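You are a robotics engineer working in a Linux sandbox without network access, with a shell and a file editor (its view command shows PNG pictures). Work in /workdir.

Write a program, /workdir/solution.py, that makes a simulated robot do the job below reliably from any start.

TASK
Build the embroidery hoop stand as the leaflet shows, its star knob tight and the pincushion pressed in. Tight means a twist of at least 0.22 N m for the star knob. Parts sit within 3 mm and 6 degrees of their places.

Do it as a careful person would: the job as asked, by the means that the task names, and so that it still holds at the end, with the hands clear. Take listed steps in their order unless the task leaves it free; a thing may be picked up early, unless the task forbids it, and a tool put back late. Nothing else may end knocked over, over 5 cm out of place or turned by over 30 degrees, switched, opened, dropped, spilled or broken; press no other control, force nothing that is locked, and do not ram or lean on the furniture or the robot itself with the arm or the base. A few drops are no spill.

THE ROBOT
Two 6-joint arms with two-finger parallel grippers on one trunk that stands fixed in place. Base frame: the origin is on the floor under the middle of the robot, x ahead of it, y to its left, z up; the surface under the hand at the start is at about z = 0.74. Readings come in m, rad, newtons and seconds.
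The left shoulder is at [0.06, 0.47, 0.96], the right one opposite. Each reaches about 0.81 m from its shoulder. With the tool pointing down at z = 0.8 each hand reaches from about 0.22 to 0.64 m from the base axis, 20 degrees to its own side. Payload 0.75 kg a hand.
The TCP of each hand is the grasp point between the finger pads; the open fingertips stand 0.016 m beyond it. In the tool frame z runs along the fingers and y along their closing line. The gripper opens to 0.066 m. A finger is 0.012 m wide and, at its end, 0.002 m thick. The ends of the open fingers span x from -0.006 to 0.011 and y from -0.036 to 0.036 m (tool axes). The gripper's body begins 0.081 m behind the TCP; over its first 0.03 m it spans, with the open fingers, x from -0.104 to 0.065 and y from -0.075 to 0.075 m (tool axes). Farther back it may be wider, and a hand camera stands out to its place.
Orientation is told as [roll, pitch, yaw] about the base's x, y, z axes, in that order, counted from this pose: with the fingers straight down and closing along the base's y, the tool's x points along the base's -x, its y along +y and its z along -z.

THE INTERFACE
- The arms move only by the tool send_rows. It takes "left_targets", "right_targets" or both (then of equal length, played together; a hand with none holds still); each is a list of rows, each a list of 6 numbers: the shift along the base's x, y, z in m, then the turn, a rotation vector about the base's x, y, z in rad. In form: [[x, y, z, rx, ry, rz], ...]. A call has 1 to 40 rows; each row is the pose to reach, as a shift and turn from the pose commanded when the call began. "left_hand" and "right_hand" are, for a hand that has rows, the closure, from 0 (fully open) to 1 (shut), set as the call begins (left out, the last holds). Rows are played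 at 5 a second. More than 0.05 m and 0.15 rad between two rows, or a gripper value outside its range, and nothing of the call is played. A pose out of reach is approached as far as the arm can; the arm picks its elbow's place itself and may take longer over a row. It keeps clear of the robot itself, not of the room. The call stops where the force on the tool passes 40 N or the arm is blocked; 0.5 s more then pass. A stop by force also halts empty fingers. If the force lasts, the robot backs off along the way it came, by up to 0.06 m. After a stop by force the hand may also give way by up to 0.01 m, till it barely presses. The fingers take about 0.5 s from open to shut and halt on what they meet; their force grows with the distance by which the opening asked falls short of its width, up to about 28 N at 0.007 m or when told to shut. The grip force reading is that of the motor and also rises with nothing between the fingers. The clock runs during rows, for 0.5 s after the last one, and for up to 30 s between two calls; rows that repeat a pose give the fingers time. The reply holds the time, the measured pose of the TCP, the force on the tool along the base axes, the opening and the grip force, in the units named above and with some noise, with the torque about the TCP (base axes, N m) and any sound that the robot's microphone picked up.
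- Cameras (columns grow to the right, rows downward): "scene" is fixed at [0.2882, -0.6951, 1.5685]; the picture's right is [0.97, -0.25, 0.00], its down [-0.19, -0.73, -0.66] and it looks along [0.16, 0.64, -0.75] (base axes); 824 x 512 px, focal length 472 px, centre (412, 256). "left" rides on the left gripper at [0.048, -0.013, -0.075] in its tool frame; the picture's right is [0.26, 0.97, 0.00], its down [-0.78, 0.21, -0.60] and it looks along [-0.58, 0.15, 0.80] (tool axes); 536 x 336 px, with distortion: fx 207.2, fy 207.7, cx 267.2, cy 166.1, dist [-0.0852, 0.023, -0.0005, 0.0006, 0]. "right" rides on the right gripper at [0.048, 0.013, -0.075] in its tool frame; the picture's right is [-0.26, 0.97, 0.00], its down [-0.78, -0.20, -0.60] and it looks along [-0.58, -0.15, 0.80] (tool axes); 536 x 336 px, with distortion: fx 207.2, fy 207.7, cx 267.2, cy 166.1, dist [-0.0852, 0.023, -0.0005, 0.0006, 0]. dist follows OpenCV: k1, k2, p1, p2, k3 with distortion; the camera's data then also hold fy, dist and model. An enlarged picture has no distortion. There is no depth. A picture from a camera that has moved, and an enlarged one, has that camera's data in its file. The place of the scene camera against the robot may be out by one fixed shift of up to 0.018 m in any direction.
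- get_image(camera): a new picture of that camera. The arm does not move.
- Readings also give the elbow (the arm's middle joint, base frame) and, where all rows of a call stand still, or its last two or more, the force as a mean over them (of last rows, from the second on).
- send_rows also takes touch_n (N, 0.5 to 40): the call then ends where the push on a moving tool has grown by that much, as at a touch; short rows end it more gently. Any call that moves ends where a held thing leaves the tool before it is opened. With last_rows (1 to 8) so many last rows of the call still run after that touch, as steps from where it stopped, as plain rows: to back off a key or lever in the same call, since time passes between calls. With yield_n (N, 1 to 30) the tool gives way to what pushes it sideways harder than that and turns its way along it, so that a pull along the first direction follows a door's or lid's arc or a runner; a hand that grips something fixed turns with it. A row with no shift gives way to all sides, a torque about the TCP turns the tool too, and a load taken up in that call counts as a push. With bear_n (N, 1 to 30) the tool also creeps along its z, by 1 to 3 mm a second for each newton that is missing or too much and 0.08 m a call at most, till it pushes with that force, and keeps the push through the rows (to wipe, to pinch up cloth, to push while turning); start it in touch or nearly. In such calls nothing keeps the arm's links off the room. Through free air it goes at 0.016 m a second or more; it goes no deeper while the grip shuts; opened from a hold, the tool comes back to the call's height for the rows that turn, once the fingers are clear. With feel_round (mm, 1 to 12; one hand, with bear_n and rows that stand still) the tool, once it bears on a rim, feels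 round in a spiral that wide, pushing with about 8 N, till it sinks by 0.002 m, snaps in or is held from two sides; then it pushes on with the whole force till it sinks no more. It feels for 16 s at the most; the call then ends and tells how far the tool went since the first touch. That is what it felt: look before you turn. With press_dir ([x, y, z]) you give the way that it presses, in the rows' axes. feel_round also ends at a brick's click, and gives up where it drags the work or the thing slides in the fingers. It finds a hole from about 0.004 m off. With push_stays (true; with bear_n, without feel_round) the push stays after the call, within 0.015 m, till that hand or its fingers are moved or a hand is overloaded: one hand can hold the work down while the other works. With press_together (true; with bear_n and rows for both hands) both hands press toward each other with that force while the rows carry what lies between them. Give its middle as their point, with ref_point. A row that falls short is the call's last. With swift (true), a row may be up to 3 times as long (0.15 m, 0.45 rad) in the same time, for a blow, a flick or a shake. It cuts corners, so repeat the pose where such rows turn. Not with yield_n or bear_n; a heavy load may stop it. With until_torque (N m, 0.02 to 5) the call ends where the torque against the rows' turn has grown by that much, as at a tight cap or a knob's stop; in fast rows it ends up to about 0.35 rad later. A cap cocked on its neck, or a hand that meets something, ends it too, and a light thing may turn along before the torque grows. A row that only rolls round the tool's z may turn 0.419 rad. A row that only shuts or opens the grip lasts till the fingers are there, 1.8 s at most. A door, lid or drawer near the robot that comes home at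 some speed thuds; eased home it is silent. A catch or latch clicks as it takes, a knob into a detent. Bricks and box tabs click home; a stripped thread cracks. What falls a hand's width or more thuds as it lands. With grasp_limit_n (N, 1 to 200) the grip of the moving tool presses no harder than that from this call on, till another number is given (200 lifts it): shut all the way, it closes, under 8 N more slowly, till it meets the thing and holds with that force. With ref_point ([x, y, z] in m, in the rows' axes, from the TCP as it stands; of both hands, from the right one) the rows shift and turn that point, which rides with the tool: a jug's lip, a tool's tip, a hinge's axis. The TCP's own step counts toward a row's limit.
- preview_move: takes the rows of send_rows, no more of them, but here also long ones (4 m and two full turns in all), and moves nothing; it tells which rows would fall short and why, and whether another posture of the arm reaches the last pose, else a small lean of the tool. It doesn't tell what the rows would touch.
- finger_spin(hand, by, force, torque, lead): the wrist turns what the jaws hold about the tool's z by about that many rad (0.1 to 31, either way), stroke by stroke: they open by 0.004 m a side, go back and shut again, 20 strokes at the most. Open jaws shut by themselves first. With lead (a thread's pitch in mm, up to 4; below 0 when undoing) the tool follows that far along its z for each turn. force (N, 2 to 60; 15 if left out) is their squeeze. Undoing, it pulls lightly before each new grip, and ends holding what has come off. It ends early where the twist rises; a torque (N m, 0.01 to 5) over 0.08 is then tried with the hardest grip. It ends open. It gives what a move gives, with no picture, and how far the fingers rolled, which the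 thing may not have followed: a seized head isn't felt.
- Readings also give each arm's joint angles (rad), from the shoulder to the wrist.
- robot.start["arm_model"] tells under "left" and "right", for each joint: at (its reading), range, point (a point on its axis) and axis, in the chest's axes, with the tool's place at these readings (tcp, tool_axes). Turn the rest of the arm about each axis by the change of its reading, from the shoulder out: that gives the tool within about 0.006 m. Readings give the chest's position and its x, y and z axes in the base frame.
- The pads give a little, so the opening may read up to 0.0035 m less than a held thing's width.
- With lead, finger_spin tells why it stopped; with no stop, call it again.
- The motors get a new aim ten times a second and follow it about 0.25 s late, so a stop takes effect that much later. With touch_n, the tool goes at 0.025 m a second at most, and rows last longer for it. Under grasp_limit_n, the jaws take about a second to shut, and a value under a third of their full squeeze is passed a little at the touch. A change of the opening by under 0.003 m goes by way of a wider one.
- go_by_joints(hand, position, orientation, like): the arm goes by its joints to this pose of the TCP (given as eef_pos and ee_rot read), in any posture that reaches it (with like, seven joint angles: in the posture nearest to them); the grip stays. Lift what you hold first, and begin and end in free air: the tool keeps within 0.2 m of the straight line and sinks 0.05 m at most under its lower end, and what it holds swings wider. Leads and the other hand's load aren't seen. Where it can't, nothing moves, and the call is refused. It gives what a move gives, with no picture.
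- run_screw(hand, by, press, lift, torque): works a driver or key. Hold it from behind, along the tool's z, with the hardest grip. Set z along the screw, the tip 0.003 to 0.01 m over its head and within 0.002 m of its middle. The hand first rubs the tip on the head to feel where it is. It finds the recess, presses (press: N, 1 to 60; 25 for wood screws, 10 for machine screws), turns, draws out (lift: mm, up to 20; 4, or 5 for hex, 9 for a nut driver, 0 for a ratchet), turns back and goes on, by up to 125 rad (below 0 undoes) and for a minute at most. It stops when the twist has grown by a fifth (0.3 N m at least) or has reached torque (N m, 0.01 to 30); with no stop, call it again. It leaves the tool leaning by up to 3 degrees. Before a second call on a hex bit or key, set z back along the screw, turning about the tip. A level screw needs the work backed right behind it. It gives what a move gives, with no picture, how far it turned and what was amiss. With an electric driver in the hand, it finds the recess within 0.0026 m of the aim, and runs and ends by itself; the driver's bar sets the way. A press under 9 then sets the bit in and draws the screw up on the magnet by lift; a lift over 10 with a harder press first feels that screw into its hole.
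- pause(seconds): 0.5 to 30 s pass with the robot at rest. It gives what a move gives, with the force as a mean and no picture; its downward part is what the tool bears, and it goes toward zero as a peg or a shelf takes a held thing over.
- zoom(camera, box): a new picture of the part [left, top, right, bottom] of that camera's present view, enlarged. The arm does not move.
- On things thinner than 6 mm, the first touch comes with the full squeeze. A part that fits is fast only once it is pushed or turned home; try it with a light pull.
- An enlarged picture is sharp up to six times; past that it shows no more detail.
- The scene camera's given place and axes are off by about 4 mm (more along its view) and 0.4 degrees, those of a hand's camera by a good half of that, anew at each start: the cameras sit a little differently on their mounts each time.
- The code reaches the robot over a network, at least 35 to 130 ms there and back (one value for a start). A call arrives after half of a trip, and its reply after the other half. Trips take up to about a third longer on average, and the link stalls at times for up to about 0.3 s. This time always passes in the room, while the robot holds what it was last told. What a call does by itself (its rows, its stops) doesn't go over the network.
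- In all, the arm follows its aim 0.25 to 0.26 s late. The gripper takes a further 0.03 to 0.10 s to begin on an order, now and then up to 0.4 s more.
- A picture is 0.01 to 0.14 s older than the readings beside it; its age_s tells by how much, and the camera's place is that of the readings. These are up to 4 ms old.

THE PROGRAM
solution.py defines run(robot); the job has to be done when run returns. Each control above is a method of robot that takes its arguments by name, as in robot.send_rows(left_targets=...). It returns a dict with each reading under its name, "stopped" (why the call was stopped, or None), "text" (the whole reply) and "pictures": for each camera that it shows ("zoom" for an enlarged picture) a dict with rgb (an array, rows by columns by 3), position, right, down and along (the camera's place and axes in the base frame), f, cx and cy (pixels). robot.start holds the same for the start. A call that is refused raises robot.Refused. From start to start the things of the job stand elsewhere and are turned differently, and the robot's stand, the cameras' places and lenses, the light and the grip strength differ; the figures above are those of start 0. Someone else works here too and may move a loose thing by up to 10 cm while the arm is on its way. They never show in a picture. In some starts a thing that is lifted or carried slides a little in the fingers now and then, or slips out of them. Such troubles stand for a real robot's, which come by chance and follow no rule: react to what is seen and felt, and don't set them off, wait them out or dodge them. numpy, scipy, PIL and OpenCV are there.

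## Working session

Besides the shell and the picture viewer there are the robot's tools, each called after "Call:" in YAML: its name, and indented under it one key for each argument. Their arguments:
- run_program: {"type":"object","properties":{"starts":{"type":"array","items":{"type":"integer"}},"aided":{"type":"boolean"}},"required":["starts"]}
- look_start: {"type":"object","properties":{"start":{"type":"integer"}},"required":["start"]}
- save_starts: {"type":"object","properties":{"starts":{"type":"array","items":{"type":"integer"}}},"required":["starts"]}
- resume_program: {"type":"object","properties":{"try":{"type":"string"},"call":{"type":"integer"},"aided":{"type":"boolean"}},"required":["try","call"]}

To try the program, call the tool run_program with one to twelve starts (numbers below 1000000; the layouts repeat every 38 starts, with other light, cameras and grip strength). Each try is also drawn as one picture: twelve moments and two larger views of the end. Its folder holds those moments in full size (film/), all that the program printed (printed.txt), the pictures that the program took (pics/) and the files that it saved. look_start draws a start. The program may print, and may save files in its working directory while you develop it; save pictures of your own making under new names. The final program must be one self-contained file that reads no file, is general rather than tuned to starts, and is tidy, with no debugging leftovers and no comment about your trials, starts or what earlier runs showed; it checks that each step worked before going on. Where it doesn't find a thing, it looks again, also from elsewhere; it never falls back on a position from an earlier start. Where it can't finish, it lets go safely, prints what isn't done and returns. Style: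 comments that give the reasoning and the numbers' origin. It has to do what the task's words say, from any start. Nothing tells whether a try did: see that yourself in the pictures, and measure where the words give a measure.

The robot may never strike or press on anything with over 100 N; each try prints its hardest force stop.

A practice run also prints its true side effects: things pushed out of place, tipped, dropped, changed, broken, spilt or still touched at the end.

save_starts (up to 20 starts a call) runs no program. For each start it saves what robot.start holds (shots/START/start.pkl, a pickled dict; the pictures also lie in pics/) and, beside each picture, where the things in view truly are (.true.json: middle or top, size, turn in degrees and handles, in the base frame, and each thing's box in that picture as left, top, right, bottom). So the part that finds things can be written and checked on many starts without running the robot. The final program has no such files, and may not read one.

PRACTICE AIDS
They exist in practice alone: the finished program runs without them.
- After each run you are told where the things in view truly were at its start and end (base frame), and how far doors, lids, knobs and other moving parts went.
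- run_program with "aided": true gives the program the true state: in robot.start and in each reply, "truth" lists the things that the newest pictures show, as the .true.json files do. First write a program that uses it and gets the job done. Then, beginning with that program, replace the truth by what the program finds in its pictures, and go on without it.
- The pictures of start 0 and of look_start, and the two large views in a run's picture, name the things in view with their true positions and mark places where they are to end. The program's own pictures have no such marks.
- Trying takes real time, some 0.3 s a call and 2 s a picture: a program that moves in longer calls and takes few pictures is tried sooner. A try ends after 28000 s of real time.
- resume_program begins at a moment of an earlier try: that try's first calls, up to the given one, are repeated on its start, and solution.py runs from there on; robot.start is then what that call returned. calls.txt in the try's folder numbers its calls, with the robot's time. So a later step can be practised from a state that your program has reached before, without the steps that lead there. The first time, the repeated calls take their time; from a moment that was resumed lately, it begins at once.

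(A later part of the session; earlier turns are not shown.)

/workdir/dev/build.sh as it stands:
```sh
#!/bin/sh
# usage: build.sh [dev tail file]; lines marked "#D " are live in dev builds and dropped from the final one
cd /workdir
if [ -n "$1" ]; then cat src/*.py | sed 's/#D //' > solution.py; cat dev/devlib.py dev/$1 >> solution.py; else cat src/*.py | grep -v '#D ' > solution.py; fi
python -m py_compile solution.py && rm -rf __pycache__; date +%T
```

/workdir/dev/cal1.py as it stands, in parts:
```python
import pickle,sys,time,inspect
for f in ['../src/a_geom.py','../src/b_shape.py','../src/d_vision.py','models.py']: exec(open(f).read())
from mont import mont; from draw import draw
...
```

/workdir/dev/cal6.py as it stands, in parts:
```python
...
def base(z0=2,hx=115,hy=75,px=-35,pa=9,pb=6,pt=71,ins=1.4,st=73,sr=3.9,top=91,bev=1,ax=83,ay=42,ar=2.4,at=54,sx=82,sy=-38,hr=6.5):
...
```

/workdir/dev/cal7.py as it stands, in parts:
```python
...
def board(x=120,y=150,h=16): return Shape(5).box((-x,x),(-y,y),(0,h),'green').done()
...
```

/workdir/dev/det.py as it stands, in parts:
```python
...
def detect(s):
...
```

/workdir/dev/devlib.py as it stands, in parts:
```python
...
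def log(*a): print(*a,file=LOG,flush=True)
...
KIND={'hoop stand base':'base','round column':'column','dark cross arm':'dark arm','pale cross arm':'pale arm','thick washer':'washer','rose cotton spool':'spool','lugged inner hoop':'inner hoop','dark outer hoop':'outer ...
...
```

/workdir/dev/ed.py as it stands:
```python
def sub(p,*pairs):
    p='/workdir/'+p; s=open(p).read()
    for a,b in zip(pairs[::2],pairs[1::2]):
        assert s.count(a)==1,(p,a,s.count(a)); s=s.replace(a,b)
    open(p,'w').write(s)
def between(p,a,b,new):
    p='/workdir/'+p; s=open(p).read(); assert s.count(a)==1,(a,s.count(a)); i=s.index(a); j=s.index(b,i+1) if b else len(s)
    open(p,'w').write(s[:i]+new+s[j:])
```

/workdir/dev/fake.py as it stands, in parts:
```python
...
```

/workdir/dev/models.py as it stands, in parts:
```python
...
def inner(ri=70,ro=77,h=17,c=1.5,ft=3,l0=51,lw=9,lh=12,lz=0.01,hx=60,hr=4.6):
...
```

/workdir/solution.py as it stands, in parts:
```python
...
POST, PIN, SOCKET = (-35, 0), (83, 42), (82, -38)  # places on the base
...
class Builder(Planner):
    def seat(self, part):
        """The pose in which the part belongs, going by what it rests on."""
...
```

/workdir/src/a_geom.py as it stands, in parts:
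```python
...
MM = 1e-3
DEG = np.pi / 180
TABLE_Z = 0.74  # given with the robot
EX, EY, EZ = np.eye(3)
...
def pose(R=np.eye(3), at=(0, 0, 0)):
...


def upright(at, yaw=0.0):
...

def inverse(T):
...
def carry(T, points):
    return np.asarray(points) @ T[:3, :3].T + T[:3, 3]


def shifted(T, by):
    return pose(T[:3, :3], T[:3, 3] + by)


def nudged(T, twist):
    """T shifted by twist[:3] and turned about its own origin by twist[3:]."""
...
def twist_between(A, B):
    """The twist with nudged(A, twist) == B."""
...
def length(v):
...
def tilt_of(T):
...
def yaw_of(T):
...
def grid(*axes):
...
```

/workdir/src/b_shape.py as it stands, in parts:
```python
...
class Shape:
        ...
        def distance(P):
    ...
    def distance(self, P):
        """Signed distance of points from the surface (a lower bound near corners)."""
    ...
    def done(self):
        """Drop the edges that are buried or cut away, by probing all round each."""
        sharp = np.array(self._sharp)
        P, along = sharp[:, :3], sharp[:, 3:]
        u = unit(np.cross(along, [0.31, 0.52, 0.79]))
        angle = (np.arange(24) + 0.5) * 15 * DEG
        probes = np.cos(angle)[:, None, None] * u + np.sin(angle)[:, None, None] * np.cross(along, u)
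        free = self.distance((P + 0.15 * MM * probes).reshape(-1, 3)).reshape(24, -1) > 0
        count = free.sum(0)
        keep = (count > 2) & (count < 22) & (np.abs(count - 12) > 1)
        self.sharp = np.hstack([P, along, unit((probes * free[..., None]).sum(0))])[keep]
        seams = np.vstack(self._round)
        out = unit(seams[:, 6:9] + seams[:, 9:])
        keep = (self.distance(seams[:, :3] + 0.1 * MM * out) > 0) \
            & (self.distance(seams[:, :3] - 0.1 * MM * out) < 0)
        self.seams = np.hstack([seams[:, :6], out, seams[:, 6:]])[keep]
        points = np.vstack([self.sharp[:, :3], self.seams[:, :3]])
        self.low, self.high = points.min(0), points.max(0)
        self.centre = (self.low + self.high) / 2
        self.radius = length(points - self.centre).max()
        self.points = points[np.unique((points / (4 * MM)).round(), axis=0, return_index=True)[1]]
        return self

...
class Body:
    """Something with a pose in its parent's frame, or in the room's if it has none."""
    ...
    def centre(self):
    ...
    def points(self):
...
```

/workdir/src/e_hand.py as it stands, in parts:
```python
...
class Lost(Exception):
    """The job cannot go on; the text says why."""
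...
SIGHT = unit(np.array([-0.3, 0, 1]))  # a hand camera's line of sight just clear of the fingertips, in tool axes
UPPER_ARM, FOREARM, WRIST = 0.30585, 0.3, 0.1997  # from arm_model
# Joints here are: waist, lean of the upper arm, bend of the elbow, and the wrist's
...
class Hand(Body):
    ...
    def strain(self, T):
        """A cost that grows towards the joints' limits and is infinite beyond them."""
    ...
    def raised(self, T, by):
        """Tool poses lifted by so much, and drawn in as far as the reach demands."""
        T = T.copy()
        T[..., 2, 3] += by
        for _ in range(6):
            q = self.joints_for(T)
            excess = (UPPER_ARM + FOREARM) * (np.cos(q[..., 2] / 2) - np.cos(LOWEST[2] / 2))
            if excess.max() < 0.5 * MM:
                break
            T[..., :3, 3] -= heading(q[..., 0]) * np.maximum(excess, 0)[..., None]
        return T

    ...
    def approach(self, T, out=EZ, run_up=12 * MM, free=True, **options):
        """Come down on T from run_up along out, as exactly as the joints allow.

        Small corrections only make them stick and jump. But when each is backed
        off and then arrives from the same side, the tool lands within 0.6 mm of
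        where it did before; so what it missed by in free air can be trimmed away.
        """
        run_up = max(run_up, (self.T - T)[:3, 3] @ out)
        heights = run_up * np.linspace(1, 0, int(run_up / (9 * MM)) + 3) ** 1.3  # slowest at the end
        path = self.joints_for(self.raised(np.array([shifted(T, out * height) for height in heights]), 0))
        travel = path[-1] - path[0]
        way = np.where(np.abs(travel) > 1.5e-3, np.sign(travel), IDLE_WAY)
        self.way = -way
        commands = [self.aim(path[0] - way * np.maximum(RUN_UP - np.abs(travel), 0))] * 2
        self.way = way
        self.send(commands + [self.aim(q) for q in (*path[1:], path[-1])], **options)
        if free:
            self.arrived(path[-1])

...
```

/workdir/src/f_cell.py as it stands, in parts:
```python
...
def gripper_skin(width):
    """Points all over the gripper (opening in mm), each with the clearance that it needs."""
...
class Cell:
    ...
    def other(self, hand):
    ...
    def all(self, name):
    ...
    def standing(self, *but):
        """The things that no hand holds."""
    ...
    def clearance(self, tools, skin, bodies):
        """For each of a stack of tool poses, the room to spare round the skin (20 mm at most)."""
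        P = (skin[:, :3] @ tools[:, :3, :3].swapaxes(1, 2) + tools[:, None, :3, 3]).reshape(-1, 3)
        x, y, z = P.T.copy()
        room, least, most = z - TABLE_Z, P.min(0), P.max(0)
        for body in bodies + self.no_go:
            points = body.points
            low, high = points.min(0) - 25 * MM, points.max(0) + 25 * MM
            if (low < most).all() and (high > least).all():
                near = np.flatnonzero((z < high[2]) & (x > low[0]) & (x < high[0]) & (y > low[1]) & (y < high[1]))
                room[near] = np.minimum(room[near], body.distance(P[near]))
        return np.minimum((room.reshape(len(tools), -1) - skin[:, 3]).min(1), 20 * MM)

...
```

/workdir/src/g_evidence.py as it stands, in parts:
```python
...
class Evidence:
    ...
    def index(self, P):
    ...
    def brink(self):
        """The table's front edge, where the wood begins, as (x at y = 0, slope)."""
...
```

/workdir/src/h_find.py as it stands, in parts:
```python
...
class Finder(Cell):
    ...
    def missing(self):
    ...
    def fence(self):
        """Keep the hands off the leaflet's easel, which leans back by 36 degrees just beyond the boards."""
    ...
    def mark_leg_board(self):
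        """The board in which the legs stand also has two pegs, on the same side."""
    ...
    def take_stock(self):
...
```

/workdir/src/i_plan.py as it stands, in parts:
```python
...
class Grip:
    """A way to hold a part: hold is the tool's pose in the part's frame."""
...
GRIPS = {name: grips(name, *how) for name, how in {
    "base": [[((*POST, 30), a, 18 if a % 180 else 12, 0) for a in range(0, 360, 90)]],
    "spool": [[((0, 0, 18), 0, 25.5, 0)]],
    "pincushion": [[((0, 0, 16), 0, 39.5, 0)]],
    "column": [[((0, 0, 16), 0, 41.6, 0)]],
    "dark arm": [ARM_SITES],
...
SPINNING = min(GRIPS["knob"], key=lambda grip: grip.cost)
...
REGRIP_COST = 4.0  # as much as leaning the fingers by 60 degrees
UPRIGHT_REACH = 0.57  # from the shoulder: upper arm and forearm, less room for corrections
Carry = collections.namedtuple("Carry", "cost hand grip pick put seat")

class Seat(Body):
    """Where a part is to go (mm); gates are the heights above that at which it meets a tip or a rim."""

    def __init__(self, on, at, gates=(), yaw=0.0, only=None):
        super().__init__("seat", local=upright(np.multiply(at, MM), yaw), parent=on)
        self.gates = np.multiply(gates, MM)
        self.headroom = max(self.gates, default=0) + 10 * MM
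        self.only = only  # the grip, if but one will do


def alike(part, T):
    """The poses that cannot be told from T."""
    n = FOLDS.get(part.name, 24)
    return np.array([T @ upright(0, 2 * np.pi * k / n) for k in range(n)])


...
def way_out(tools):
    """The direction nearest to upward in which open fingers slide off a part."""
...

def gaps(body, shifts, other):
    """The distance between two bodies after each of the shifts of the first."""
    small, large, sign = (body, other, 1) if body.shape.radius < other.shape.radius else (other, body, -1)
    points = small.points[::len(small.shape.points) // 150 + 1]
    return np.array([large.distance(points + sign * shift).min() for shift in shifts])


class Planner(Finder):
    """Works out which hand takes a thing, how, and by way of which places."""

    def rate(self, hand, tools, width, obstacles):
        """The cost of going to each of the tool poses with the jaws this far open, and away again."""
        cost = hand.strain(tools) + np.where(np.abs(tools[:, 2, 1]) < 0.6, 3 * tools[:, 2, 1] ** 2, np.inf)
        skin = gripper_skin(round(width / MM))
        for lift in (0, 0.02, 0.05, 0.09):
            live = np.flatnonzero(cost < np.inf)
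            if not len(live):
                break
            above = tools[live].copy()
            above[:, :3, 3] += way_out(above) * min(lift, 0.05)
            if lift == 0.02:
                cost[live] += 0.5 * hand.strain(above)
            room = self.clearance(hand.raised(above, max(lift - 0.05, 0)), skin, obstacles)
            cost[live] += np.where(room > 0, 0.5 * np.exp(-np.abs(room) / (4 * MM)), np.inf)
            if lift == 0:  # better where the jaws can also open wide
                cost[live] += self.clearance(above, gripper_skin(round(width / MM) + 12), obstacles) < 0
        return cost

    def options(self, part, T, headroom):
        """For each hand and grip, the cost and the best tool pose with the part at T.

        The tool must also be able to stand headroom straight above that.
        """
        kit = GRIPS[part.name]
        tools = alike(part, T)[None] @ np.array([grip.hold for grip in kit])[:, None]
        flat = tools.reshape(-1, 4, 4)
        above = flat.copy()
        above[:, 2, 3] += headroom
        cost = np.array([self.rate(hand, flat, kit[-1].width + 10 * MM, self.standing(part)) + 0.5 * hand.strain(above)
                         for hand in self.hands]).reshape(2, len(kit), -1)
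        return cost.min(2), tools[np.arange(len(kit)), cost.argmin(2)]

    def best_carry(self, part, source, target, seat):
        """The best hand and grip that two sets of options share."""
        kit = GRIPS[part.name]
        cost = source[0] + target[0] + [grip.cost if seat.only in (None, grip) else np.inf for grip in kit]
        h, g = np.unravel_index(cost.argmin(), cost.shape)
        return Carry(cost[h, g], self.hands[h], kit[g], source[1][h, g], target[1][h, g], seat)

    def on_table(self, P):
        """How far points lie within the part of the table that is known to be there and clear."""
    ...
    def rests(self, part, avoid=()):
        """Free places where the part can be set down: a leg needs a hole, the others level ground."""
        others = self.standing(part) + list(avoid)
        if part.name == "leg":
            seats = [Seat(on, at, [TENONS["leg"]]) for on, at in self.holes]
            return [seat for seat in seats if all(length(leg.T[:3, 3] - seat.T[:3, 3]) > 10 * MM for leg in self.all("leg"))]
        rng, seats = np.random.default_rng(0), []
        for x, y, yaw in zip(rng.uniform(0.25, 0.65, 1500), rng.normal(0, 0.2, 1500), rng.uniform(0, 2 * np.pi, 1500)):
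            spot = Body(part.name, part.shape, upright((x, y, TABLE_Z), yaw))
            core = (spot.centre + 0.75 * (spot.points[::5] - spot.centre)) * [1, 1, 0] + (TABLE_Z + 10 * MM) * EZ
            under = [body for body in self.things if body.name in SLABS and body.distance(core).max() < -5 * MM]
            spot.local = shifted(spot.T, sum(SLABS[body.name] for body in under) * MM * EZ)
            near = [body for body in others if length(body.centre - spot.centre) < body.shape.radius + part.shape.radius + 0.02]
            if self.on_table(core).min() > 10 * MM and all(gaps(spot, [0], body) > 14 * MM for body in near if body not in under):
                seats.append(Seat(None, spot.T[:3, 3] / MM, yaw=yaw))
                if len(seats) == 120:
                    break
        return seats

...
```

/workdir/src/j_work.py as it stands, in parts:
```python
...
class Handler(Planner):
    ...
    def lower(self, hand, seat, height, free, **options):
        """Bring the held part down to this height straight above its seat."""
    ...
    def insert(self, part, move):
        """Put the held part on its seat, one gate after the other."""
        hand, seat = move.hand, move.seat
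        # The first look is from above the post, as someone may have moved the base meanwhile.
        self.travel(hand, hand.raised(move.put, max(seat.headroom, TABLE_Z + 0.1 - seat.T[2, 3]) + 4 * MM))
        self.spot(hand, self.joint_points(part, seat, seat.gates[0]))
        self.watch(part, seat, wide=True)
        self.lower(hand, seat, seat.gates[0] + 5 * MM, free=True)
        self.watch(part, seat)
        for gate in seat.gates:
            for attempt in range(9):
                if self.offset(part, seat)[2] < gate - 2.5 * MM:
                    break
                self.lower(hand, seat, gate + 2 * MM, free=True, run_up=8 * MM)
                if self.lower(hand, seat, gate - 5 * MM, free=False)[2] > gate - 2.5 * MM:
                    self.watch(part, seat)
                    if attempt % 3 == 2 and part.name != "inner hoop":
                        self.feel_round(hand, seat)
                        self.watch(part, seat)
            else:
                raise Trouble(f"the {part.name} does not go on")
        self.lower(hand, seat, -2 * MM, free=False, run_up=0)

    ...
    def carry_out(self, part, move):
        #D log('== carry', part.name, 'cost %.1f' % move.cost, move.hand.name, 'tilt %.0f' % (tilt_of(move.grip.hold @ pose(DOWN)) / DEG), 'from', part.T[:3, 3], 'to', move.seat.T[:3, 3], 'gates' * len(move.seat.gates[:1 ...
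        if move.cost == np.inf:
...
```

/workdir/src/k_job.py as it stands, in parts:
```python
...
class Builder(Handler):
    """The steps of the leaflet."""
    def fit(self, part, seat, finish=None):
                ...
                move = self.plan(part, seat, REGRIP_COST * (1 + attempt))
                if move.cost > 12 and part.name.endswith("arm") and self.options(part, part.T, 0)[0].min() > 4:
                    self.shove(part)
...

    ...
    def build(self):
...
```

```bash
            hand.note(self.robot.finger_spin(hand=hand.name, by=31, torque=0.35, lead=1.25))
            hand.command = None
            #D log('   spin', self.offset(knob, seat) / spread(1, 1), hand.q, hand.reply['time_s'], hand.reply[hand.name + '_torque'], hand.width, told(hand.reply))
            if "twist" in hand.reply["text"].lower():
                break

    def slide_base(self, base, seats):
        for attempt in range(4):
            shift, crowded = self.plan_slide(base)
            if length(shift) < 8 * MM or attempt and length(shift) < 20 * MM and not crowded:
                return
            path = [Body("base", base.shape, shifted(base.T, k * shift)) for k in (0, 0.5, 1)]
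            try:
                for part in crowded:
                    if part.name in ("spool", "pincushion") and self.plan(part, seats[part.name], np.inf).cost < 8:
                        self.fit(part, seats[part.name], self.press_home if part.name == "pincushion" else None)
                    else:
                        move = self.plan_aside(part, path)
                        if move.cost > 8 and part.name.endswith("arm"):
                            self.shove(part)
                            move = self.plan_aside(part, path)
                        self.carry_out(part, move)
                part = base
                goal = Seat(None, path[-1].T[:3, 3] / MM, yaw=yaw_of(base.T))
                move = self.best_carry(base, self.options(base, base.T, 0), self.options(base, goal.T, 0), goal)
                #D log('== drag', move.cost, move.hand.name, 'tilt %.0f' % (tilt_of(move.grip.hold @ pose(DOWN)) / DEG))
                if move.cost == np.inf:
                    raise Lost("no hand reaches the base")
                self.pick(base, move)
                move.hand.line(goal.T @ inverse(base.local), 6 * MM)
                #D log('   dragged', self.offset(base, goal) / spread(1, 1), move.hand.reply[move.hand.name + '_wrist_force'])
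                self.release(move.hand)
                self.settle(base)
                self.glance(move.hand, base)
                return
            except Trouble as trouble:
                #D log('TROUBLE', trouble)
                self.recover(part, trouble)

    def build(self):
        base, dark, pale, inner = (self.all(name)[0] for name in ("base", "dark arm", "pale arm", "inner hoop"))
        legs = self.all("leg")
        seats = {
            "spool": Seat(base, (*PIN, 24), [30]),
            "pincushion": Seat(base, (*SOCKET, 11.6), [12.4]),
            "column": Seat(base, (*POST, 24), [67, 49]),
            "dark arm": Seat(base, (*POST, 60), [31, 13]),
            "pale arm": Seat(dark, 0, [24, 14, 7], np.pi / 2),
            "washer": Seat(base, (*POST, 74), [17.2]),
            "knob": Seat(base, (*POST, 90), [5], only=SPINNING),
        }
        self.slide_base(base, seats)
        for name, seat in seats.items():
            if self.all(name)[0].parent is None:
                self.fit(self.all(name)[0], seat, {"pincushion": self.press_home, "knob": self.tighten}.get(name))
        holes = [Seat(arm, (x, 0, 3), [TENONS["leg"]]) for arm in (dark, pale) for x in (LEG_CIRCLE, -LEG_CIRCLE)]
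        shoulder = min((hand.shoulder for hand in self.hands), key=lambda at: length(at - legs[0].centre))
        holes.sort(key=lambda hole: -length(hole.T[:3, 3] - shoulder))
        for leg, hole in zip(sorted(legs, key=lambda leg: length(leg.centre - base.centre)), holes):
            self.fit(leg, hole)
        self.fit(inner, LegTops(base, legs))
        self.fit(self.all("outer hoop")[0], Seat(inner, (0, 0, 3), [14], yaw_of(base.T) - yaw_of(inner.T)))


E
sed -i 's/^import functools/import collections\nimport functools/' src/a_geom.py
python - <<'E'
import sys; sys.path.insert(0,'/workdir/dev'); from ed import *
sub('src/e_hand.py','''class Lost(Exception)''','''class Moved(Trouble):
    """A thing is not where it was."""

    def __init__(self, body):
        super().__init__(f"the {body.name} is not where it was")
        self.body = body


class Lost(Exception)''','self.held = None','self.held, self.held_width = None, 0.0')
E
cat > dev/dry.py <<'E'
"""Kinematic dry run of the job on the true layouts (no physics, no pictures)."""
from top import *
import __main__, common
def bodies(s):
    out=[]
    tr=[t for t in truth(s) if t['name'] in KIND]
    for t in tr: out.append(true_body(t)); out[-1].t=t; out[-1].merit=1
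    if s==16: out.append(Body('board',SHAPES['board'],upright((.49,-.30,TABLE_Z),-np.pi/2))); out[-1].t=dict(tilt=0)
    boards=[b for b in out if b.name=='board']
    for b in out:
        if b.t['tilt']>3:
            best=None; bd=min(boards,key=lambda x:length(x.centre-b.centre)); P=b.shape.points
            for a in np.arange(0,360,3)*DEG:
                R=turn(heading(a)*b.t['tilt']*DEG)@b.T[:3,:3]; Q=P@R.T
                at=np.array(b.t['centre'])-R@b.shape.centre; at[2]=TABLE_Z-Q[:,2].min()
                d=bd.distance(Q+at).min()
                if best is None or d>best[0]: best=d,pose(R,at)
            b.local=best[1]
    return out
class Dry:
    class Refused(Exception): pass
    def __init__(s,start):
        s.start=pickle.load(open(f'/workdir/shots/{start}/start.pkl','rb')); s.r=dict(s.start,stopped=None,text='twist'); s.calls=s.pics=0
    def T(s,h): return pose(Rotation.from_euler('xyz',s.r[h+'_ee_rot']).as_matrix()@DOWN,s.r[h+'_eef_pos'])
    def send_rows(s,**k):
        s.r=dict(s.r); s.calls+=1
        for h in ('left','right'):
            if h+'_targets' in k:
                rows=np.array(k[h+'_targets']); T=nudged(s.T(h),rows[-1]); s.r['time_s']+=.2*len(rows)+.6
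                s.r[h+'_eef_pos']=T[:3,3]; s.r[h+'_ee_rot']=Rotation.from_matrix(T[:3,:3]@DOWN).as_euler('xyz')
                if h+'_hand' in k: s.r[h+'_gripper_width']=OPEN*(1-k[h+'_hand']) if k[h+'_hand']<1 else s.width
        return s.r
    def go_by_joints(s,**k): return s.r
    finger_spin=pause=go_by_joints
SAG*=0; BAND*=0
class B(Builder):
    def glance(s,h,p): s.robot.pics+=1
    def watch(s,p,seat,wide=False,**k): s.robot.pics+=2; return s.offset(p,seat)
    def pick(s,p,m): s.robot.width=m.grip.width; super().pick(p,m); s.robot.width=0
    def find_again(s,b): b.local=upright((*b.centre[:2],TABLE_Z),yaw_of(b.T)); s.story.append('SHOVE')
    def lower(s,h,seat,height,free,**k): return super().lower(h,seat,max(height,0),free,**k)
    def carry_out(s,p,m):
        s.story.append('%s%s %s%.0f/%.0f'%(p.name[:6],'' if m.seat.parent and s.all('base')[0] in m.seat.chain() else '*',m.hand.name[0].upper(),tilt_of(m.grip.hold@pose(DOWN))/DEG,m.cost)); return super().carry_out(p,m)
    def plan_slide(s,b):
        r=super().plan_slide(b); P=carry(b.T,np.r_[POST,0]*MM)+r[0]; s.story.append('slide %s %s'%(r[0][:2],np.array([length((P-h.shoulder)[:2]) for h in s.hands]))); return r
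if __name__=='__main__':
  for st in [int(a) for a in sys.argv[1:] if a!='-v']:
    r=Dry(st); r.width=0; c=B(r); c.story=[]; c.things=bodies(st); c.fence(); c.mark_leg_board(); t=time.time()
    c.brink=np.array([min(min(b.points[:,0].min() for b in c.things)-.003,np.mean([b.centre[0] for b in c.all('board')])-.19),0])
    try: c.build()
    except Lost as e: c.story.append('LOST '+str(e))
    print(st,'t=%.0f calls %d pics %d cpu %.0f:'%(r.r['time_s'],r.calls,r.pics,time.time()-t),', '.join(c.story),flush=True)
E
cat >> dev/common.py <<'E'
def told(r): return ''
def report(*a): pass
E
cd dev; export OMP_NUM_THREADS=1; (python dry.py 0 1 2 3 4 5 6 7 8 9 > /tmp/a 2>&1 &  python dry.py 10 11 12 13 14 15 16 17 18 19 > /tmp/b 2>&1; wait); cat /tmp/a /tmp/b
```

```text
0 t=515 calls 203 pics 97 cpu 15: slide [-0.1 -0. ] [0.55 0.64], dark a* L0/1, washer* R0/1, spool R10/0, pincus R0/0, column R30/1, dark a L0/0, pale a L10/1, washer L0/1, knob* R0/4, knob L0/0, leg R40/2, leg R40/2, leg R20/0, leg R10/0, inner  L0/0, outer  L40/inf, LOST no hand gets the outer hoop to its place
1 t=469 calls 185 pics 96 cpu 14: slide [-0.12  0.01] [0.58 0.55], spool R10/0, pincus R0/0, column R50/5, dark a L0/0, SHOVE, pale a L0/2, washer R0/1, knob* R20/5, knob R0/0, leg R20/0, leg R10/0, leg R0/0, leg R0/0, inner  L0/0, outer  L40/inf, LOST no hand gets the outer hoop to its place
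2 t=143 calls 59 pics 30 cpu 7: slide [-0.09 -0.  ] [0.68 0.61], knob* R20/1, spool R0/0, pincus R0/0, column R20/0, dark a L80/inf, LOST no hand gets the dark arm to its place
3 t=50 calls 19 pics 9 cpu 3: slide [-0.15 -0.  ] [0.53 0.59], spool R10/0, pincus L80/inf, LOST no hand gets the pincushion to its place
4 t=401 calls 167 pics 94 cpu 6: slide [-0.09 -0.  ] [0.67 0.57], spool R0/0, pincus R0/0, column R10/0, dark a L40/3, pale a R20/1, washer R10/1, knob R0/1, leg R20/0, leg R20/0, leg R0/0, leg R0/0, inner  L30/1, outer  L40/inf, LOST no hand gets the outer hoop to its place
5 t=478 calls 184 pics 95 cpu 12: slide [-0.11  0.01] [0.56 0.61], spool R0/0, pincus R0/0, column R20/0, dark a L10/1, pale a L10/1, washer R20/1, knob* R40/8, knob L0/1, leg R30/1, leg R30/1, leg R10/0, leg R10/0, inner  L0/0, outer  L40/inf, LOST no hand gets the outer hoop to its place
6 t=438 calls 180 pics 95 cpu 12: slide [-0.03  0.02] [0.57 0.69], spool R20/1, pincus R10/0, column L10/0, dark a L0/0, pale a L10/1, washer R40/3, knob* R0/5, knob L0/1, leg L50/3, leg R50/3, leg R30/1, leg R30/1, inner  L0/0, outer  L40/inf, LOST no hand gets the outer hoop to its place
7 t=452 calls 184 pics 96 cpu 13: slide [-0.07 -0.02] [0.57 0.64], dark a* L0/2, spool R10/0, pincus L50/5, column L10/0, dark a L0/1, pale a L10/1, washer L20/1, knob* R10/5, knob L0/1, leg R40/2, leg R40/2, leg R20/0, leg R10/0, inner  L0/0, outer  L40/inf, LOST no hand gets the outer hoop to its place
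8 t=230 calls 96 pics 50 cpu 10: slide [ 0.   -0.03] [0.56 0.65], spool R50/4, pincus L20/1, column R30/1, dark a L0/0, pale a L10/1, washer L20/2, knob L80/inf, LOST no hand gets the knob to its place
9 t=436 calls 172 pics 94 cpu 6: slide [-0.12 -0.  ] [0.65 0.57], pincus L20/1, spool R0/0, column R10/0, dark a L20/1, pale a L40/2, washer R10/1, knob R0/2, leg R20/1, leg R20/0, leg R0/0, leg R0/0, inner  L20/1, outer  L40/inf, LOST no hand gets the outer hoop to its place
10 t=431 calls 178 pics 95 cpu 10: slide [-0.12 -0.01] [0.57 0.57], column* R0/0, pincus R50/4, spool R30/2, column R10/0, dark a L10/1, pale a L0/3, washer L10/1, knob R0/1, leg R20/0, leg R20/0, leg R0/0, leg R0/0, inner  L0/0, outer  L40/inf, LOST no hand gets the outer hoop to its place
11 t=484 calls 194 pics 96 cpu 12: slide [-0.17 -0.03] [0.5  0.71], washer* L20/1, pincus L30/1, spool R20/1, column R40/3, dark a L0/0, pale a L10/1, washer L20/1, knob* R20/6, knob L0/1, leg L40/2, leg L50/4, leg R40/2, leg R30/1, inner  L0/0, outer  L40/inf, LOST no hand gets the outer hoop to its place
12 t=447 calls 178 pics 95 cpu 14: slide [-0.1  -0.02] [0.54 0.56], spool R30/1, pincus R20/1, column R10/0, dark a L0/0, pale a L10/1, washer R10/1, knob* R40/9, knob L0/0, leg R20/0, leg R20/0, leg R0/0, leg R0/0, inner  L0/0, outer  L40/inf, LOST no hand gets the outer hoop to its place
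13 t=451 calls 176 pics 95 cpu 13: slide [-0.09 -0.03] [0.57 0.59], spool R30/1, pincus R10/1, column R10/0, dark a L0/0, pale a L10/1, washer R10/1, knob* L20/6, knob L0/1, leg R30/1, leg R20/0, leg R10/0, leg R0/0, inner  L0/0, outer  L40/inf, LOST no hand gets the outer hoop to its place
14 t=507 calls 201 pics 97 cpu 15: slide [-0.16 -0.03] [0.61 0.57], column* L0/0, washer* L10/1, knob* R0/0, spool R0/0, pincus R0/0, column L20/0, dark a L30/1, pale a L10/1, washer R10/1, knob R0/2, leg R20/1, leg R20/1, leg R0/0, leg R0/0, inner  L0/0, outer  L40/inf, LOST no hand gets the outer hoop to its place
15 t=456 calls 184 pics 95 cpu 7: slide [-0.09 -0.  ] [0.55 0.64], pale a* L0/1, spool R10/0, pincus R0/0, column R20/1, dark a L0/0, pale a L10/1, washer R40/4, knob L0/2, leg R40/2, leg R40/2, leg R20/0, leg R10/0, inner  L0/0, outer  L40/inf, LOST no hand gets the outer hoop to its place
16 t=483 calls 200 pics 97 cpu 14: slide [-0.09  0.01] [0.57 0.61], washer* R30/2, knob* R0/0, spool R0/0, pincus R0/0, column R50/4, dark a L0/0, pale a L10/1, washer R30/2, knob* R50/12, knob L0/1, leg R30/1, leg R30/1, leg R10/0, leg R10/0, inner  L0/0, outer  L40/inf, LOST no hand gets the outer hoop to its place
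17 t=456 calls 184 pics 95 cpu 16: slide [-0.03  0.02] [0.57 0.65], spool R10/0, pincus R0/0, column R30/1, dark a L0/0, pale a L10/1, washer L10/1, knob* R10/6, knob L0/1, leg R50/3, leg R40/2, leg R20/1, leg R20/0, inner  L0/0, outer  L40/inf, LOST no hand gets the outer hoop to its place
18 t=407 calls 169 pics 94 cpu 6: slide [-0.01 -0.03] [0.64 0.57], spool R40/2, pincus R20/1, column R10/0, dark a L30/2, pale a L20/1, washer R10/1, knob R0/1, leg R20/0, leg R20/0, leg R0/0, leg R0/0, inner  L20/1, outer  L40/inf, LOST no hand gets the outer hoop to its place
19 t=450 calls 178 pics 95 cpu 14: slide [-0.08 -0.01] [0.57 0.59], spool R40/2, pincus R20/1, column R10/0, dark a L0/0, pale a L10/1, washer R10/1, knob* R30/6, knob L0/1, leg R30/1, leg R20/0, leg R10/0, leg R0/0, inner  L0/0, outer  L40/inf, LOST no hand gets the outer hoop to its place
```

```bash
cd /workdir; python - <<'E'
import sys; sys.path.insert(0,'/workdir/dev'); from ed import *
sub('src/b_shape.py','''        self.points = points[np.unique((points / (4 * MM)).round(), axis=0, return_index=True)[1]]
''','''        points = points[np.argsort(-length(points - self.centre))]  # so that thinning keeps the corners
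        self.points, self.few = (points[np.unique((points / (cell * MM)).round(), axis=0, return_index=True)[1]]
                                 for cell in (4, 11))
''')
between('src/i_plan.py','class Seat(Body)','def alike','''class Seat(Body):
    """Where a part is to go (mm).

    gates are the heights above that at which it meets a tip or a rim. short is
    the height at which the carrying ends, and only the grip, if but one will do.
    """

    def __init__(self, on, at, gates=(), yaw=0.0, short=0, only=None):
        super().__init__("seat", local=upright(np.multiply(at, MM), yaw), parent=on)
        self.gates, self.short, self.only = np.multiply(gates, MM), short * MM, only
        self.headroom = max(self.gates, default=0) - self.short + 10 * MM


''')
between('src/i_plan.py','def gaps(','class Planner','''def gaps(shape, poses, other):
    """The distance of the shape, at each of a stack of poses, from another body."""
    relative, small, large = inverse(other.T) @ poses, shape, other.shape
    if small.radius > large.radius:
        relative, small, large = np.linalg.inv(relative), large, small
    return large.distance(carry(relative, small.few).reshape(-1, 3)).reshape(-1, len(small.few)).min(1)


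''')
sub('src/a_geom.py','''    return np.asarray(points) @ T[:3, :3].T + T[:3, 3]''','''    """The points as placed by a pose, or by each of a stack of poses."""
    return np.asarray(points) @ T[..., :3, :3].swapaxes(-1, -2) + (T[:, None, :3, 3] if T.ndim > 2 else T[:3, 3])''',
'''    return pose(T[:3, :3], T[:3, 3] + by)''','''    """Either may be a stack."""
    step = np.zeros(np.shape(by)[:-1] + (4, 4))
    step[..., :3, 3] = by
    return T + step''')
sub('src/f_cell.py','''(skin[:, :3] @ tools[:, :3, :3].swapaxes(1, 2) + tools[:, None, :3, 3]).reshape(-1, 3)''','carry(tools, skin[:, :3]).reshape(-1, 3)')
sub('src/e_hand.py','''        T = T.copy()
        T[..., 2, 3] += by
''','''        T = shifted(T, by * EZ)
''','np.array([shifted(T, out * height) for height in heights])','shifted(T, heights[:, None] * out)')
between('src/i_plan.py','    def rate(','    def best_carry','''    def rate(self, hand, tools, width, obstacles):
        """The cost of going to each of the tool poses with the jaws this far open, and away again."""
        out, skin = way_out(tools), gripper_skin(round(width / MM))
        cost = hand.strain(tools) + 0.5 * hand.strain(shifted(tools, 15 * MM * out)) \\
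            + np.where(np.abs(tools[:, 2, 1]) < 0.55, 6 * tools[:, 2, 1] ** 2, np.inf)
        for lift in (0, 0.02, 0.05, 0.09):
            live = np.flatnonzero(cost < np.inf)
            if not len(live) or not obstacles:
                break
            above = hand.raised(shifted(tools[live], min(lift, 0.05) * out[live]), max(lift - 0.05, 0))
            room = self.clearance(above, skin, obstacles)
            cost[live] += np.where(room > 0, 0.5 * np.exp(-np.abs(room) / (4 * MM)), np.inf)
            if lift == 0:  # better where the jaws can also open wide
                cost[live] += self.clearance(above, gripper_skin(round(width / MM) + 12), obstacles) < 0
        return cost

    def options(self, part, seat=None, roughly=False):
        """For each hand and grip, the cost and the best tool pose with the part on the seat, or where it is.

        Roughly, only the arms' reach is looked at.
        """
        T, headroom = (shifted(seat.T, seat.short * EZ), seat.headroom) if seat else (part.T, 0)
        kit, obstacles = GRIPS[part.name], [] if roughly else self.standing(part)
        tools = alike(part, T)[None] @ np.array([grip.hold for grip in kit])[:, None]
        flat = tools.reshape(-1, 4, 4)
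        cost = np.array([self.rate(hand, flat, kit[-1].width + 10 * MM, obstacles) + 0.5 * hand.strain(shifted(flat, headroom * EZ))
                         for hand in self.hands]).reshape(2, len(kit), -1)
        return cost.min(2), tools[np.arange(len(kit)), cost.argmin(2)]

''')
between('src/i_plan.py','        rng, seats = np.random.default_rng(0), []',None,'''        yaws = np.random.default_rng(0).uniform(0, 2 * np.pi, 1200)
        spots = np.array([upright(at, yaw) for at, yaw in
                          zip(grid(np.linspace(0.25, 0.62, 24), np.linspace(-0.4, 0.4, 50), [TABLE_Z]), yaws)])
        core = carry(spots, part.shape.few * [0.75, 0.75, 0] + 10 * MM * EZ)  # the rest may overhang
        free = self.on_table(core).min(1) > 10 * MM
        for body in sorted(others, key=lambda body: body.name not in SLABS):
            upon = (body.distance(core.reshape(-1, 3)).reshape(len(spots), -1).max(1) < -5 * MM) \\
                & (body.name in SLABS and body not in avoid)
            spots[upon, 2, 3] += SLABS.get(body.name, 0) * MM
            free &= upon | (gaps(part.shape, spots, body) > 14 * MM)
        return [Seat(None, T[:3, 3] / MM, yaw=yaw_of(T)) for T in spots[free]]

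    def cheapest(self, rests, move_to, best):
        """The best of the moves to the rests, looking closely only at those that are roughly good."""
        for move in sorted((move_to(rest, True) for rest in rests), key=lambda move: move.cost)[:150]:
            if move.cost + 0.5 < best.cost:
                best = min(best, move_to(move.seat, False), key=lambda move: move.cost)
        return best

    def plan(self, part, seat, regrip_cost=REGRIP_COST):
        """The first carry of the cheapest way to the seat, if need be by way of a resting place."""
        source, target = self.options(part), self.options(part, seat)
        direct = self.best_carry(part, source, target, seat)

        def by_way_of(rest, roughly):
            between = self.options(part, rest, roughly)
            first = self.best_carry(part, source, between, rest)
            return first._replace(cost=first.cost + regrip_cost + self.best_carry(part, between, target, seat).cost)

        if direct.cost <= regrip_cost + source[0].min() + target[0].min():
            return direct
        return self.cheapest(self.rests(part), by_way_of, direct)

    def plan_aside(self, part, avoid):
        """The carry to a resting place clear of the bodies to avoid, and near the middle, where both hands reach."""
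        source = self.options(part)

        def aside(rest, roughly):
            move = self.best_carry(part, source, self.options(part, rest, roughly), rest)
            return move._replace(cost=move.cost + 10 * abs(rest.T[1, 3]))

        return self.cheapest(self.rests(part, avoid), aside, Carry(np.inf, *[None] * 5))

    def plan_slide(self, base):
        """The base's way to where its post is within reach, and the parts that lie in that way.

        The knob can only be spun by a hand that stands upright over the post.
        Beyond that, the less either hand has to lean its fingers, the better.
        """
        moves = grid(np.arange(-0.2, 0.011, 0.01), np.arange(-0.1, 0.101, 0.005), [0], [0], [0], np.arange(-28, 29, 14) * DEG)
        post = base.T @ pose(at=np.r_[POST, 0] * MM)
        reach = np.array([length((post[:3, 3] + moves[:, :3] - hand.shoulder)[:, :2]) for hand in self.hands])
        relay = np.minimum(self.options(self.all("knob")[0])[0][:, GRIPS["knob"].index(SPINNING)], REGRIP_COST)
        cost = (relay[:, None] + 1000 * np.maximum(reach - UPRIGHT_REACH, 0)).min(0) \\
            + 200 * (np.maximum(reach - 0.54, 0) ** 2).sum(0) + length(moves * [10, 10, 0, 0, 0, 3]) + (length(moves) > MM)
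        ways = np.array([[nudged(post, k * move) for move in moves] for k in (0.35, 0.7, 1)]) @ inverse(post) @ base.T
        cost[self.on_table(carry(ways[-1], base.shape.few)).min(1) < min(self.on_table(base.points).min() - MM, 5 * MM)] = np.inf
        crowded = {}
        for body in self.standing(base):
            wanted = {"board": 8, "dark arm": 25, "pale arm": 25}.get(body.name, 14) * MM  # for fingers to get at it
            wanted = min(wanted, gaps(base.shape, base.T[None], body)[0] - MM)
            crowded[body] = np.min([gaps(base.shape, stage, body) for stage in ways], 0) < wanted
            cost[crowded[body]] += REGRIP_COST if body.name in GRIPS else np.inf
        best = cost.argmin()
        #D log('slide', moves[best], 'cost %.1f' % cost[best], 'reach', reach[:, best], [b.name for b in crowded if crowded[b][best]])
        return [Body("base", base.shape, T) for T in (base.T, *ways[:, best])], [body for body in crowded if crowded[body][best]]

    def plan_shove(self, arm):
        """The hand, the tool pose and the shift that draw a cross arm into the open, by shut fingertips in its slot."""
        shifts, others = grid(*[np.arange(-0.05, 0.051, 0.0025)] * 2, [0]), self.standing(arm)
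        spots = shifted(upright((*arm.centre[:2], TABLE_Z), yaw_of(arm.T)), shifts)
        room = np.min([gaps(arm.shape, spots, body) for body in others] + [self.on_table(spots[:, :3, 3])], 0)
        goal = spots[np.argmax(np.minimum(room, 22 * MM) - 0.1 * length(shifts))]
        depth = (8 if arm.name == "pale arm" else 2) * MM  # 5 to 6 mm into the slot
        start, end = carry(arm.T, (depth + 4 * MM) * EZ) - 4 * MM * EZ, carry(goal, depth * EZ)
        pokes = [Grip(0, bearing, 0, tilt) for bearing in range(0, 360, 30) for tilt in (0, 15, 30, 45)]
        holds = np.array([poke.hold for poke in pokes])
        cost = np.array([sum(self.rate(hand, shifted(holds, at), 0, others) for at in (start, end)) for hand in self.hands]) \\
            + [2 * poke.cost for poke in pokes]
        if cost.min() == np.inf:
            raise Lost(f"no hand gets at the {arm.name}")
        h, i = np.unravel_index(cost.argmin(), cost.shape)
        return self.hands[h], shifted(holds[i], start), end - start


''')
sub('src/k_job.py','self.options(part, part.T, 0)[0].min() > 4','self.options(part)[0].min() > 4',
'''            shift, crowded = self.plan_slide(base)
''','''            path, crowded = self.plan_slide(base)
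            shift = path[-1].points[0] - base.points[0]
''','''            path = [Body("base", base.shape, shifted(base.T, k * shift)) for k in (0, 0.5, 1)]
''','','yaw=yaw_of(base.T))\n                move','yaw=yaw_of(path[-1].T))\n                move','self.options(base, base.T, 0), self.options(base, goal.T, 0)','self.options(base), self.options(base, goal)',
'Seat(base, (*POST, 90), [5], only=SPINNING)','Seat(base, (*POST, 80), [11.2], short=10, only=SPINNING)','yaw_of(base.T) - yaw_of(inner.T))','yaw_of(base.T) - yaw_of(inner.T), short=9)')
sub('src/j_work.py','max(seat.headroom, TABLE_Z + 0.1 - seat.T[2, 3])','max(seat.headroom, TABLE_Z + 0.1 - seat.T[2, 3] - seat.short)',
'''        for gate in seat.gates:
''','''        if part.name == "knob":
            self.lower(hand, seat, seat.gates[0] + 2 * MM, free=True, run_up=8 * MM)
            self.lower(hand, seat, seat.gates[0] - 5 * MM, free=False)
            return
        for gate in seat.gates:
''','self.lower(hand, seat, -2 * MM, free=False, run_up=0)','self.lower(hand, seat, seat.short - 2 * MM, free=False, run_up=0)',
"        #D log('== carry', part.name, 'cost %.1f' % move.cost, move.hand.name,","        #D move.hand and log('== carry', part.name, 'cost %.1f' % move.cost, move.hand.name,")
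sub('dev/dry.py',"P=carry(b.T,np.r_[POST,0]*MM)+r[0]; s.story.append('slide %s %s'%(r[0][:2],","P=carry(r[0][-1].T,np.r_[POST,0]*MM); s.story.append('slide %s %s'%(twist_between(b.T,r[0][-1].T)[[0,1,5]],","        s.story.append('%s%s","        if m.hand: s.story.append('%s%s")
import pickle
st=pickle.load(open('shots/0/start.pkl','rb')); print(st['arm_model']['left']['range'],st['arm_model']['left']['at'])
E
cd dev; cat > dry.sh <<'E'
cd /workdir/dev; export OMP_NUM_THREADS=1; (python dry.py 0 1 2 3 4 5 6 7 8 9 > /tmp/a 2>&1 &  python dry.py 10 11 12 13 14 15 16 17 18 19 > /tmp/b 2>&1; wait); cat /tmp/a /tmp/b | sed -E 's/, [a-z ]+ [LR][0-9]+\/[012]\b//g; s/calls [0-9]+ pics [0-9]+//'
E
sh dry.sh
```

```text
[[-3.05433, 3.05433], [-1.81514, 1.22173], [0.0, 0.0], [0.03491, 3.10669], [-3.05433, 3.05433], [-1.8326, 2.19911], [-3.05433, 3.05433]] [0.70948, 0.14137, 0.0, 1.52996, -0.0007, 1.49138, 0.70686]
0 t=518  cpu 8: slide [-0.07  0.01  0.49] [0.54 0.66], dark a* L0/3, knob* R0/4
1 t=467  cpu 7: slide [-0.04 -0.01  0.49] [0.63 0.57], column R50/5, SHOVE, pale a R20/5, knob* R20/6
2 t=479  cpu 6: slide [-0.13 -0.01  0.49] [0.64 0.57], column* L0/1, knob* R0/3
3 t=50  cpu 2: slide [-0.15 -0.    0.  ] [0.53 0.59], pincus L80/inf, LOST no hand gets the pincushion to its place
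4 t=436  cpu 5: slide [-0.09 -0.    0.  ] [0.67 0.57], dark a L40/3
5 t=513  cpu 8: slide [-0.12  0.01  0.  ] [0.56 0.6 ], knob* R40/11
6 t=496  cpu 7: slide [-0.04  0.    0.24] [0.57 0.67], knob* R0/5, leg R50/3, leg R40/3, outer * R0/6
7 t=121  cpu 3: slide [-0.07 -0.02  0.  ] [0.57 0.64], SHOVE, pincus L50/6, LOST no hand gets at the dark arm
8 t=236  cpu 7: slide [ 0.  0. -0.] [0.54 0.68], spool* R0/4, knob L80/inf, LOST no hand gets the knob to its place
9 t=156  cpu 3: slide [-0.12  0.02 -0.49] [0.63 0.57], pale a L80/inf, LOST no hand gets the pale arm to its place
10 t=466  cpu 6: slide [-0.12 -0.01 -0.  ] [0.57 0.57], column* R0/2, pincus R50/4, pale a L0/3
11 t=565  cpu 8: slide [-0.1   0.01 -0.49] [0.55 0.79], column* R10/4, knob* R10/4, leg L50/4, leg* R10/6, leg R50/3, outer * R20/7
12 t=485  cpu 7: slide [-0.08 -0.02 -0.  ] [0.55 0.57], knob* R40/9
13 t=465  cpu 7: slide [-0.09 -0.03  0.  ] [0.57 0.59], knob* L20/6
14 t=538  cpu 9: slide [-0.16 -0.04 -0.24] [0.62 0.57], column* L0/1, washer* L10/2, knob* R0/2
15 t=518  cpu 7: slide [-0.09 -0.    0.  ] [0.55 0.64], pale a* L0/3, washer R40/4, outer * R0/5
16 t=263  cpu 6: slide [-0.09  0.01  0.  ] [0.57 0.61], washer* L0/2, knob* R30/2, column R50/4, knob L80/inf, LOST no hand gets the knob to its place
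17 t=481  cpu 7: slide [-0.04 -0.    0.24] [0.57 0.63], knob* R10/5
18 t=446  cpu 5: slide [-0.01 -0.03 -0.  ] [0.64 0.57]
19 t=485  cpu 8: slide [-0.08 -0.01  0.  ] [0.57 0.59], knob* R30/6
```

```bash
cd /workdir; cat >> dev/devlib.py <<'E'
def told(r): return ' | '.join(l for l in r['text'].splitlines() if not l.startswith(('left_','right_','chest','time_s')))
TRUTH={}
class Spy:
    def __init__(s,r): s.r=r; s.n=0
    def __getattr__(s,k): return getattr(s.r,k)
    def zoom(s,**k):
        r=s.r.zoom(**k); s.n+=1; tr=[t for t in r.get('truth') or [] if t['name'] in KIND]
        for t in tr: TRUTH[t['name'],round(t['centre'][1]/.03) if t['name']=='hoop leg' else 0]=t
        return r
def report(c,views):
    log('brink',c.brink*1000,'views',len(views),'missing',c.missing(),'t',c.hands[1].reply['time_s'],time.strftime('%T'))
    if not TRUTH: return log('; '.join('%s %.2f %s %.0f'%(b.name,b.merit,(b.centre/MM).round(),tilt_of(b.T)/DEG) for b in c.things))
    near=lambda b,m: min([t for t in TRUTH.values() if KIND[t['name']]==b.name],key=lambda t:length((b.centre-m-t['centre'])[:2]))
    m=(c.things[0].centre-near(c.things[0],0)['centre'])*[1,1,0]
    A=np.array([b.centre for b in c.things]); B=np.array([near(b,m)['centre'] for b in c.things]); a,b=A@[1,1j,0],B@[1,1j,0]
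    rot=(b[0]-b[1])/(a[0]-a[1]); e=(a-a[:2].mean())*rot/abs(rot)-(b-b[:2].mean()); E=np.c_[e.real,e.imag,(A-B)[:,2]*[x.name!='board' for x in c.things]]
    log('STOCK','; '.join('%s %.2f'%(b.name,b.merit)+' %s tilt %.0f/%d'%((e/MM).round(),tilt_of(b.T)/DEG,near(b,m)['tilt']) for b,e in zip(c.things,E) if b.merit<SURE or length(e)>3*MM or abs(tilt_of(b.T)/DEG-near(b,m)['tilt'])>2))
E
cat > dev/e9.py <<'E'
def run(robot):
    c=Builder(Spy(robot)); log(time.strftime('%T'))
    try:
        c.take_stock(); c.build()
    except Exception: log(traceback.format_exc()[-700:])
    log('END',max(h.reply['time_s'] for h in c.hands),'pics',c.robot.n,'cpu %.0f'%time.process_time(),time.strftime('%T'))
E
cd dev; cat > t.py <<'E'
from det import *
for s in map(int,sys.argv[1:]):
    r,c,views,F=detect(s); c.fence(); c.mark_leg_board()
    P=Planner.on_table
    print(s,c.brink*1000,c.missing(),[(b.name,round((b.points[:,0]-c.brink[0]-c.brink[1]*b.points[:,1]).min()*1000)) for b in c.things if b.name=='board' or (b.points[:,0]-c.brink[0]-c.brink[1]*b.points[:,1]).min()<.03],[(b.name,round(b.merit,2)) for b in c.things if getattr(b,'merit',1)<SURE])
E
export OMP_NUM_THREADS=1; (python t.py 0 1 3 5 6 7 > /tmp/a 2>&1 &  python t.py 9 10 11 12 14 17 > /tmp/b 2>&1; wait); cat /tmp/a /tmp/b | sed 's/np.float64//g'
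```

```text
0 [302.   5.] [] [('board', 32), ('board', 79), ('knob', 1), ('column', -13)] []
1 [284.  -5.] [] [('board', 53), ('board', 35), ('pale arm', -1)] []
3 [300.   0.] [] [('board', 36), ('board', 32), ('pale arm', -7), ('washer', 2)] [('column', (0.43))]
5 [304.   0.] [] [('board', 46), ('board', 44), ('knob', 0), ('pale arm', 18)] [('knob', (0.62)), ('pale arm', (0.51))]
6 [288.   5.] [] [('board', 55), ('board', 51), ('column', -52), ('pale arm', 0)] [('column', (0.57)), ('washer', (0.52))]
7 [296.  10.] [] [('board', 25), ('board', 51), ('knob', 16), ('column', 3), ('washer', 19)] [('knob', (0.62))]
9 [308.   5.] [] [('board', 23), ('board', 29), ('pincushion', 6), ('knob', 0), ('washer', 2)] [('knob', (0.6))]
10 [292.   0.] [] [('board', 50), ('board', 41), ('spool', 0), ('knob', 19), ('column', 21), ('washer', 15)] [('spool', (0.63)), ('knob', (0.44)), ('leg', (0.63))]
11 [358.   0.] [] [('board', 51), ('board', 59), ('knob', 4), ('pale arm', 18)] [('leg', (0.64))]
12 [274. -15.] [] [('board', 38), ('board', 68), ('dark arm', 29), ('knob', 0)] [('knob', (0.57))]
14 [292.   0.] ['column'] [('board', 51), ('board', 49), ('pincushion', -6)] [('board', (0.59)), ('inner hoop', (0.48)), ('dark arm', (0.61)), ('washer', (0.56))]
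17 [244.  -5.] [] [('board', 29), ('board', 81), ('knob', 11), ('column', -17)] [('knob', (0.56))]
```

```bash
cd /workdir; sh dev/build.sh e9.py
```

```text
18:29:27
```

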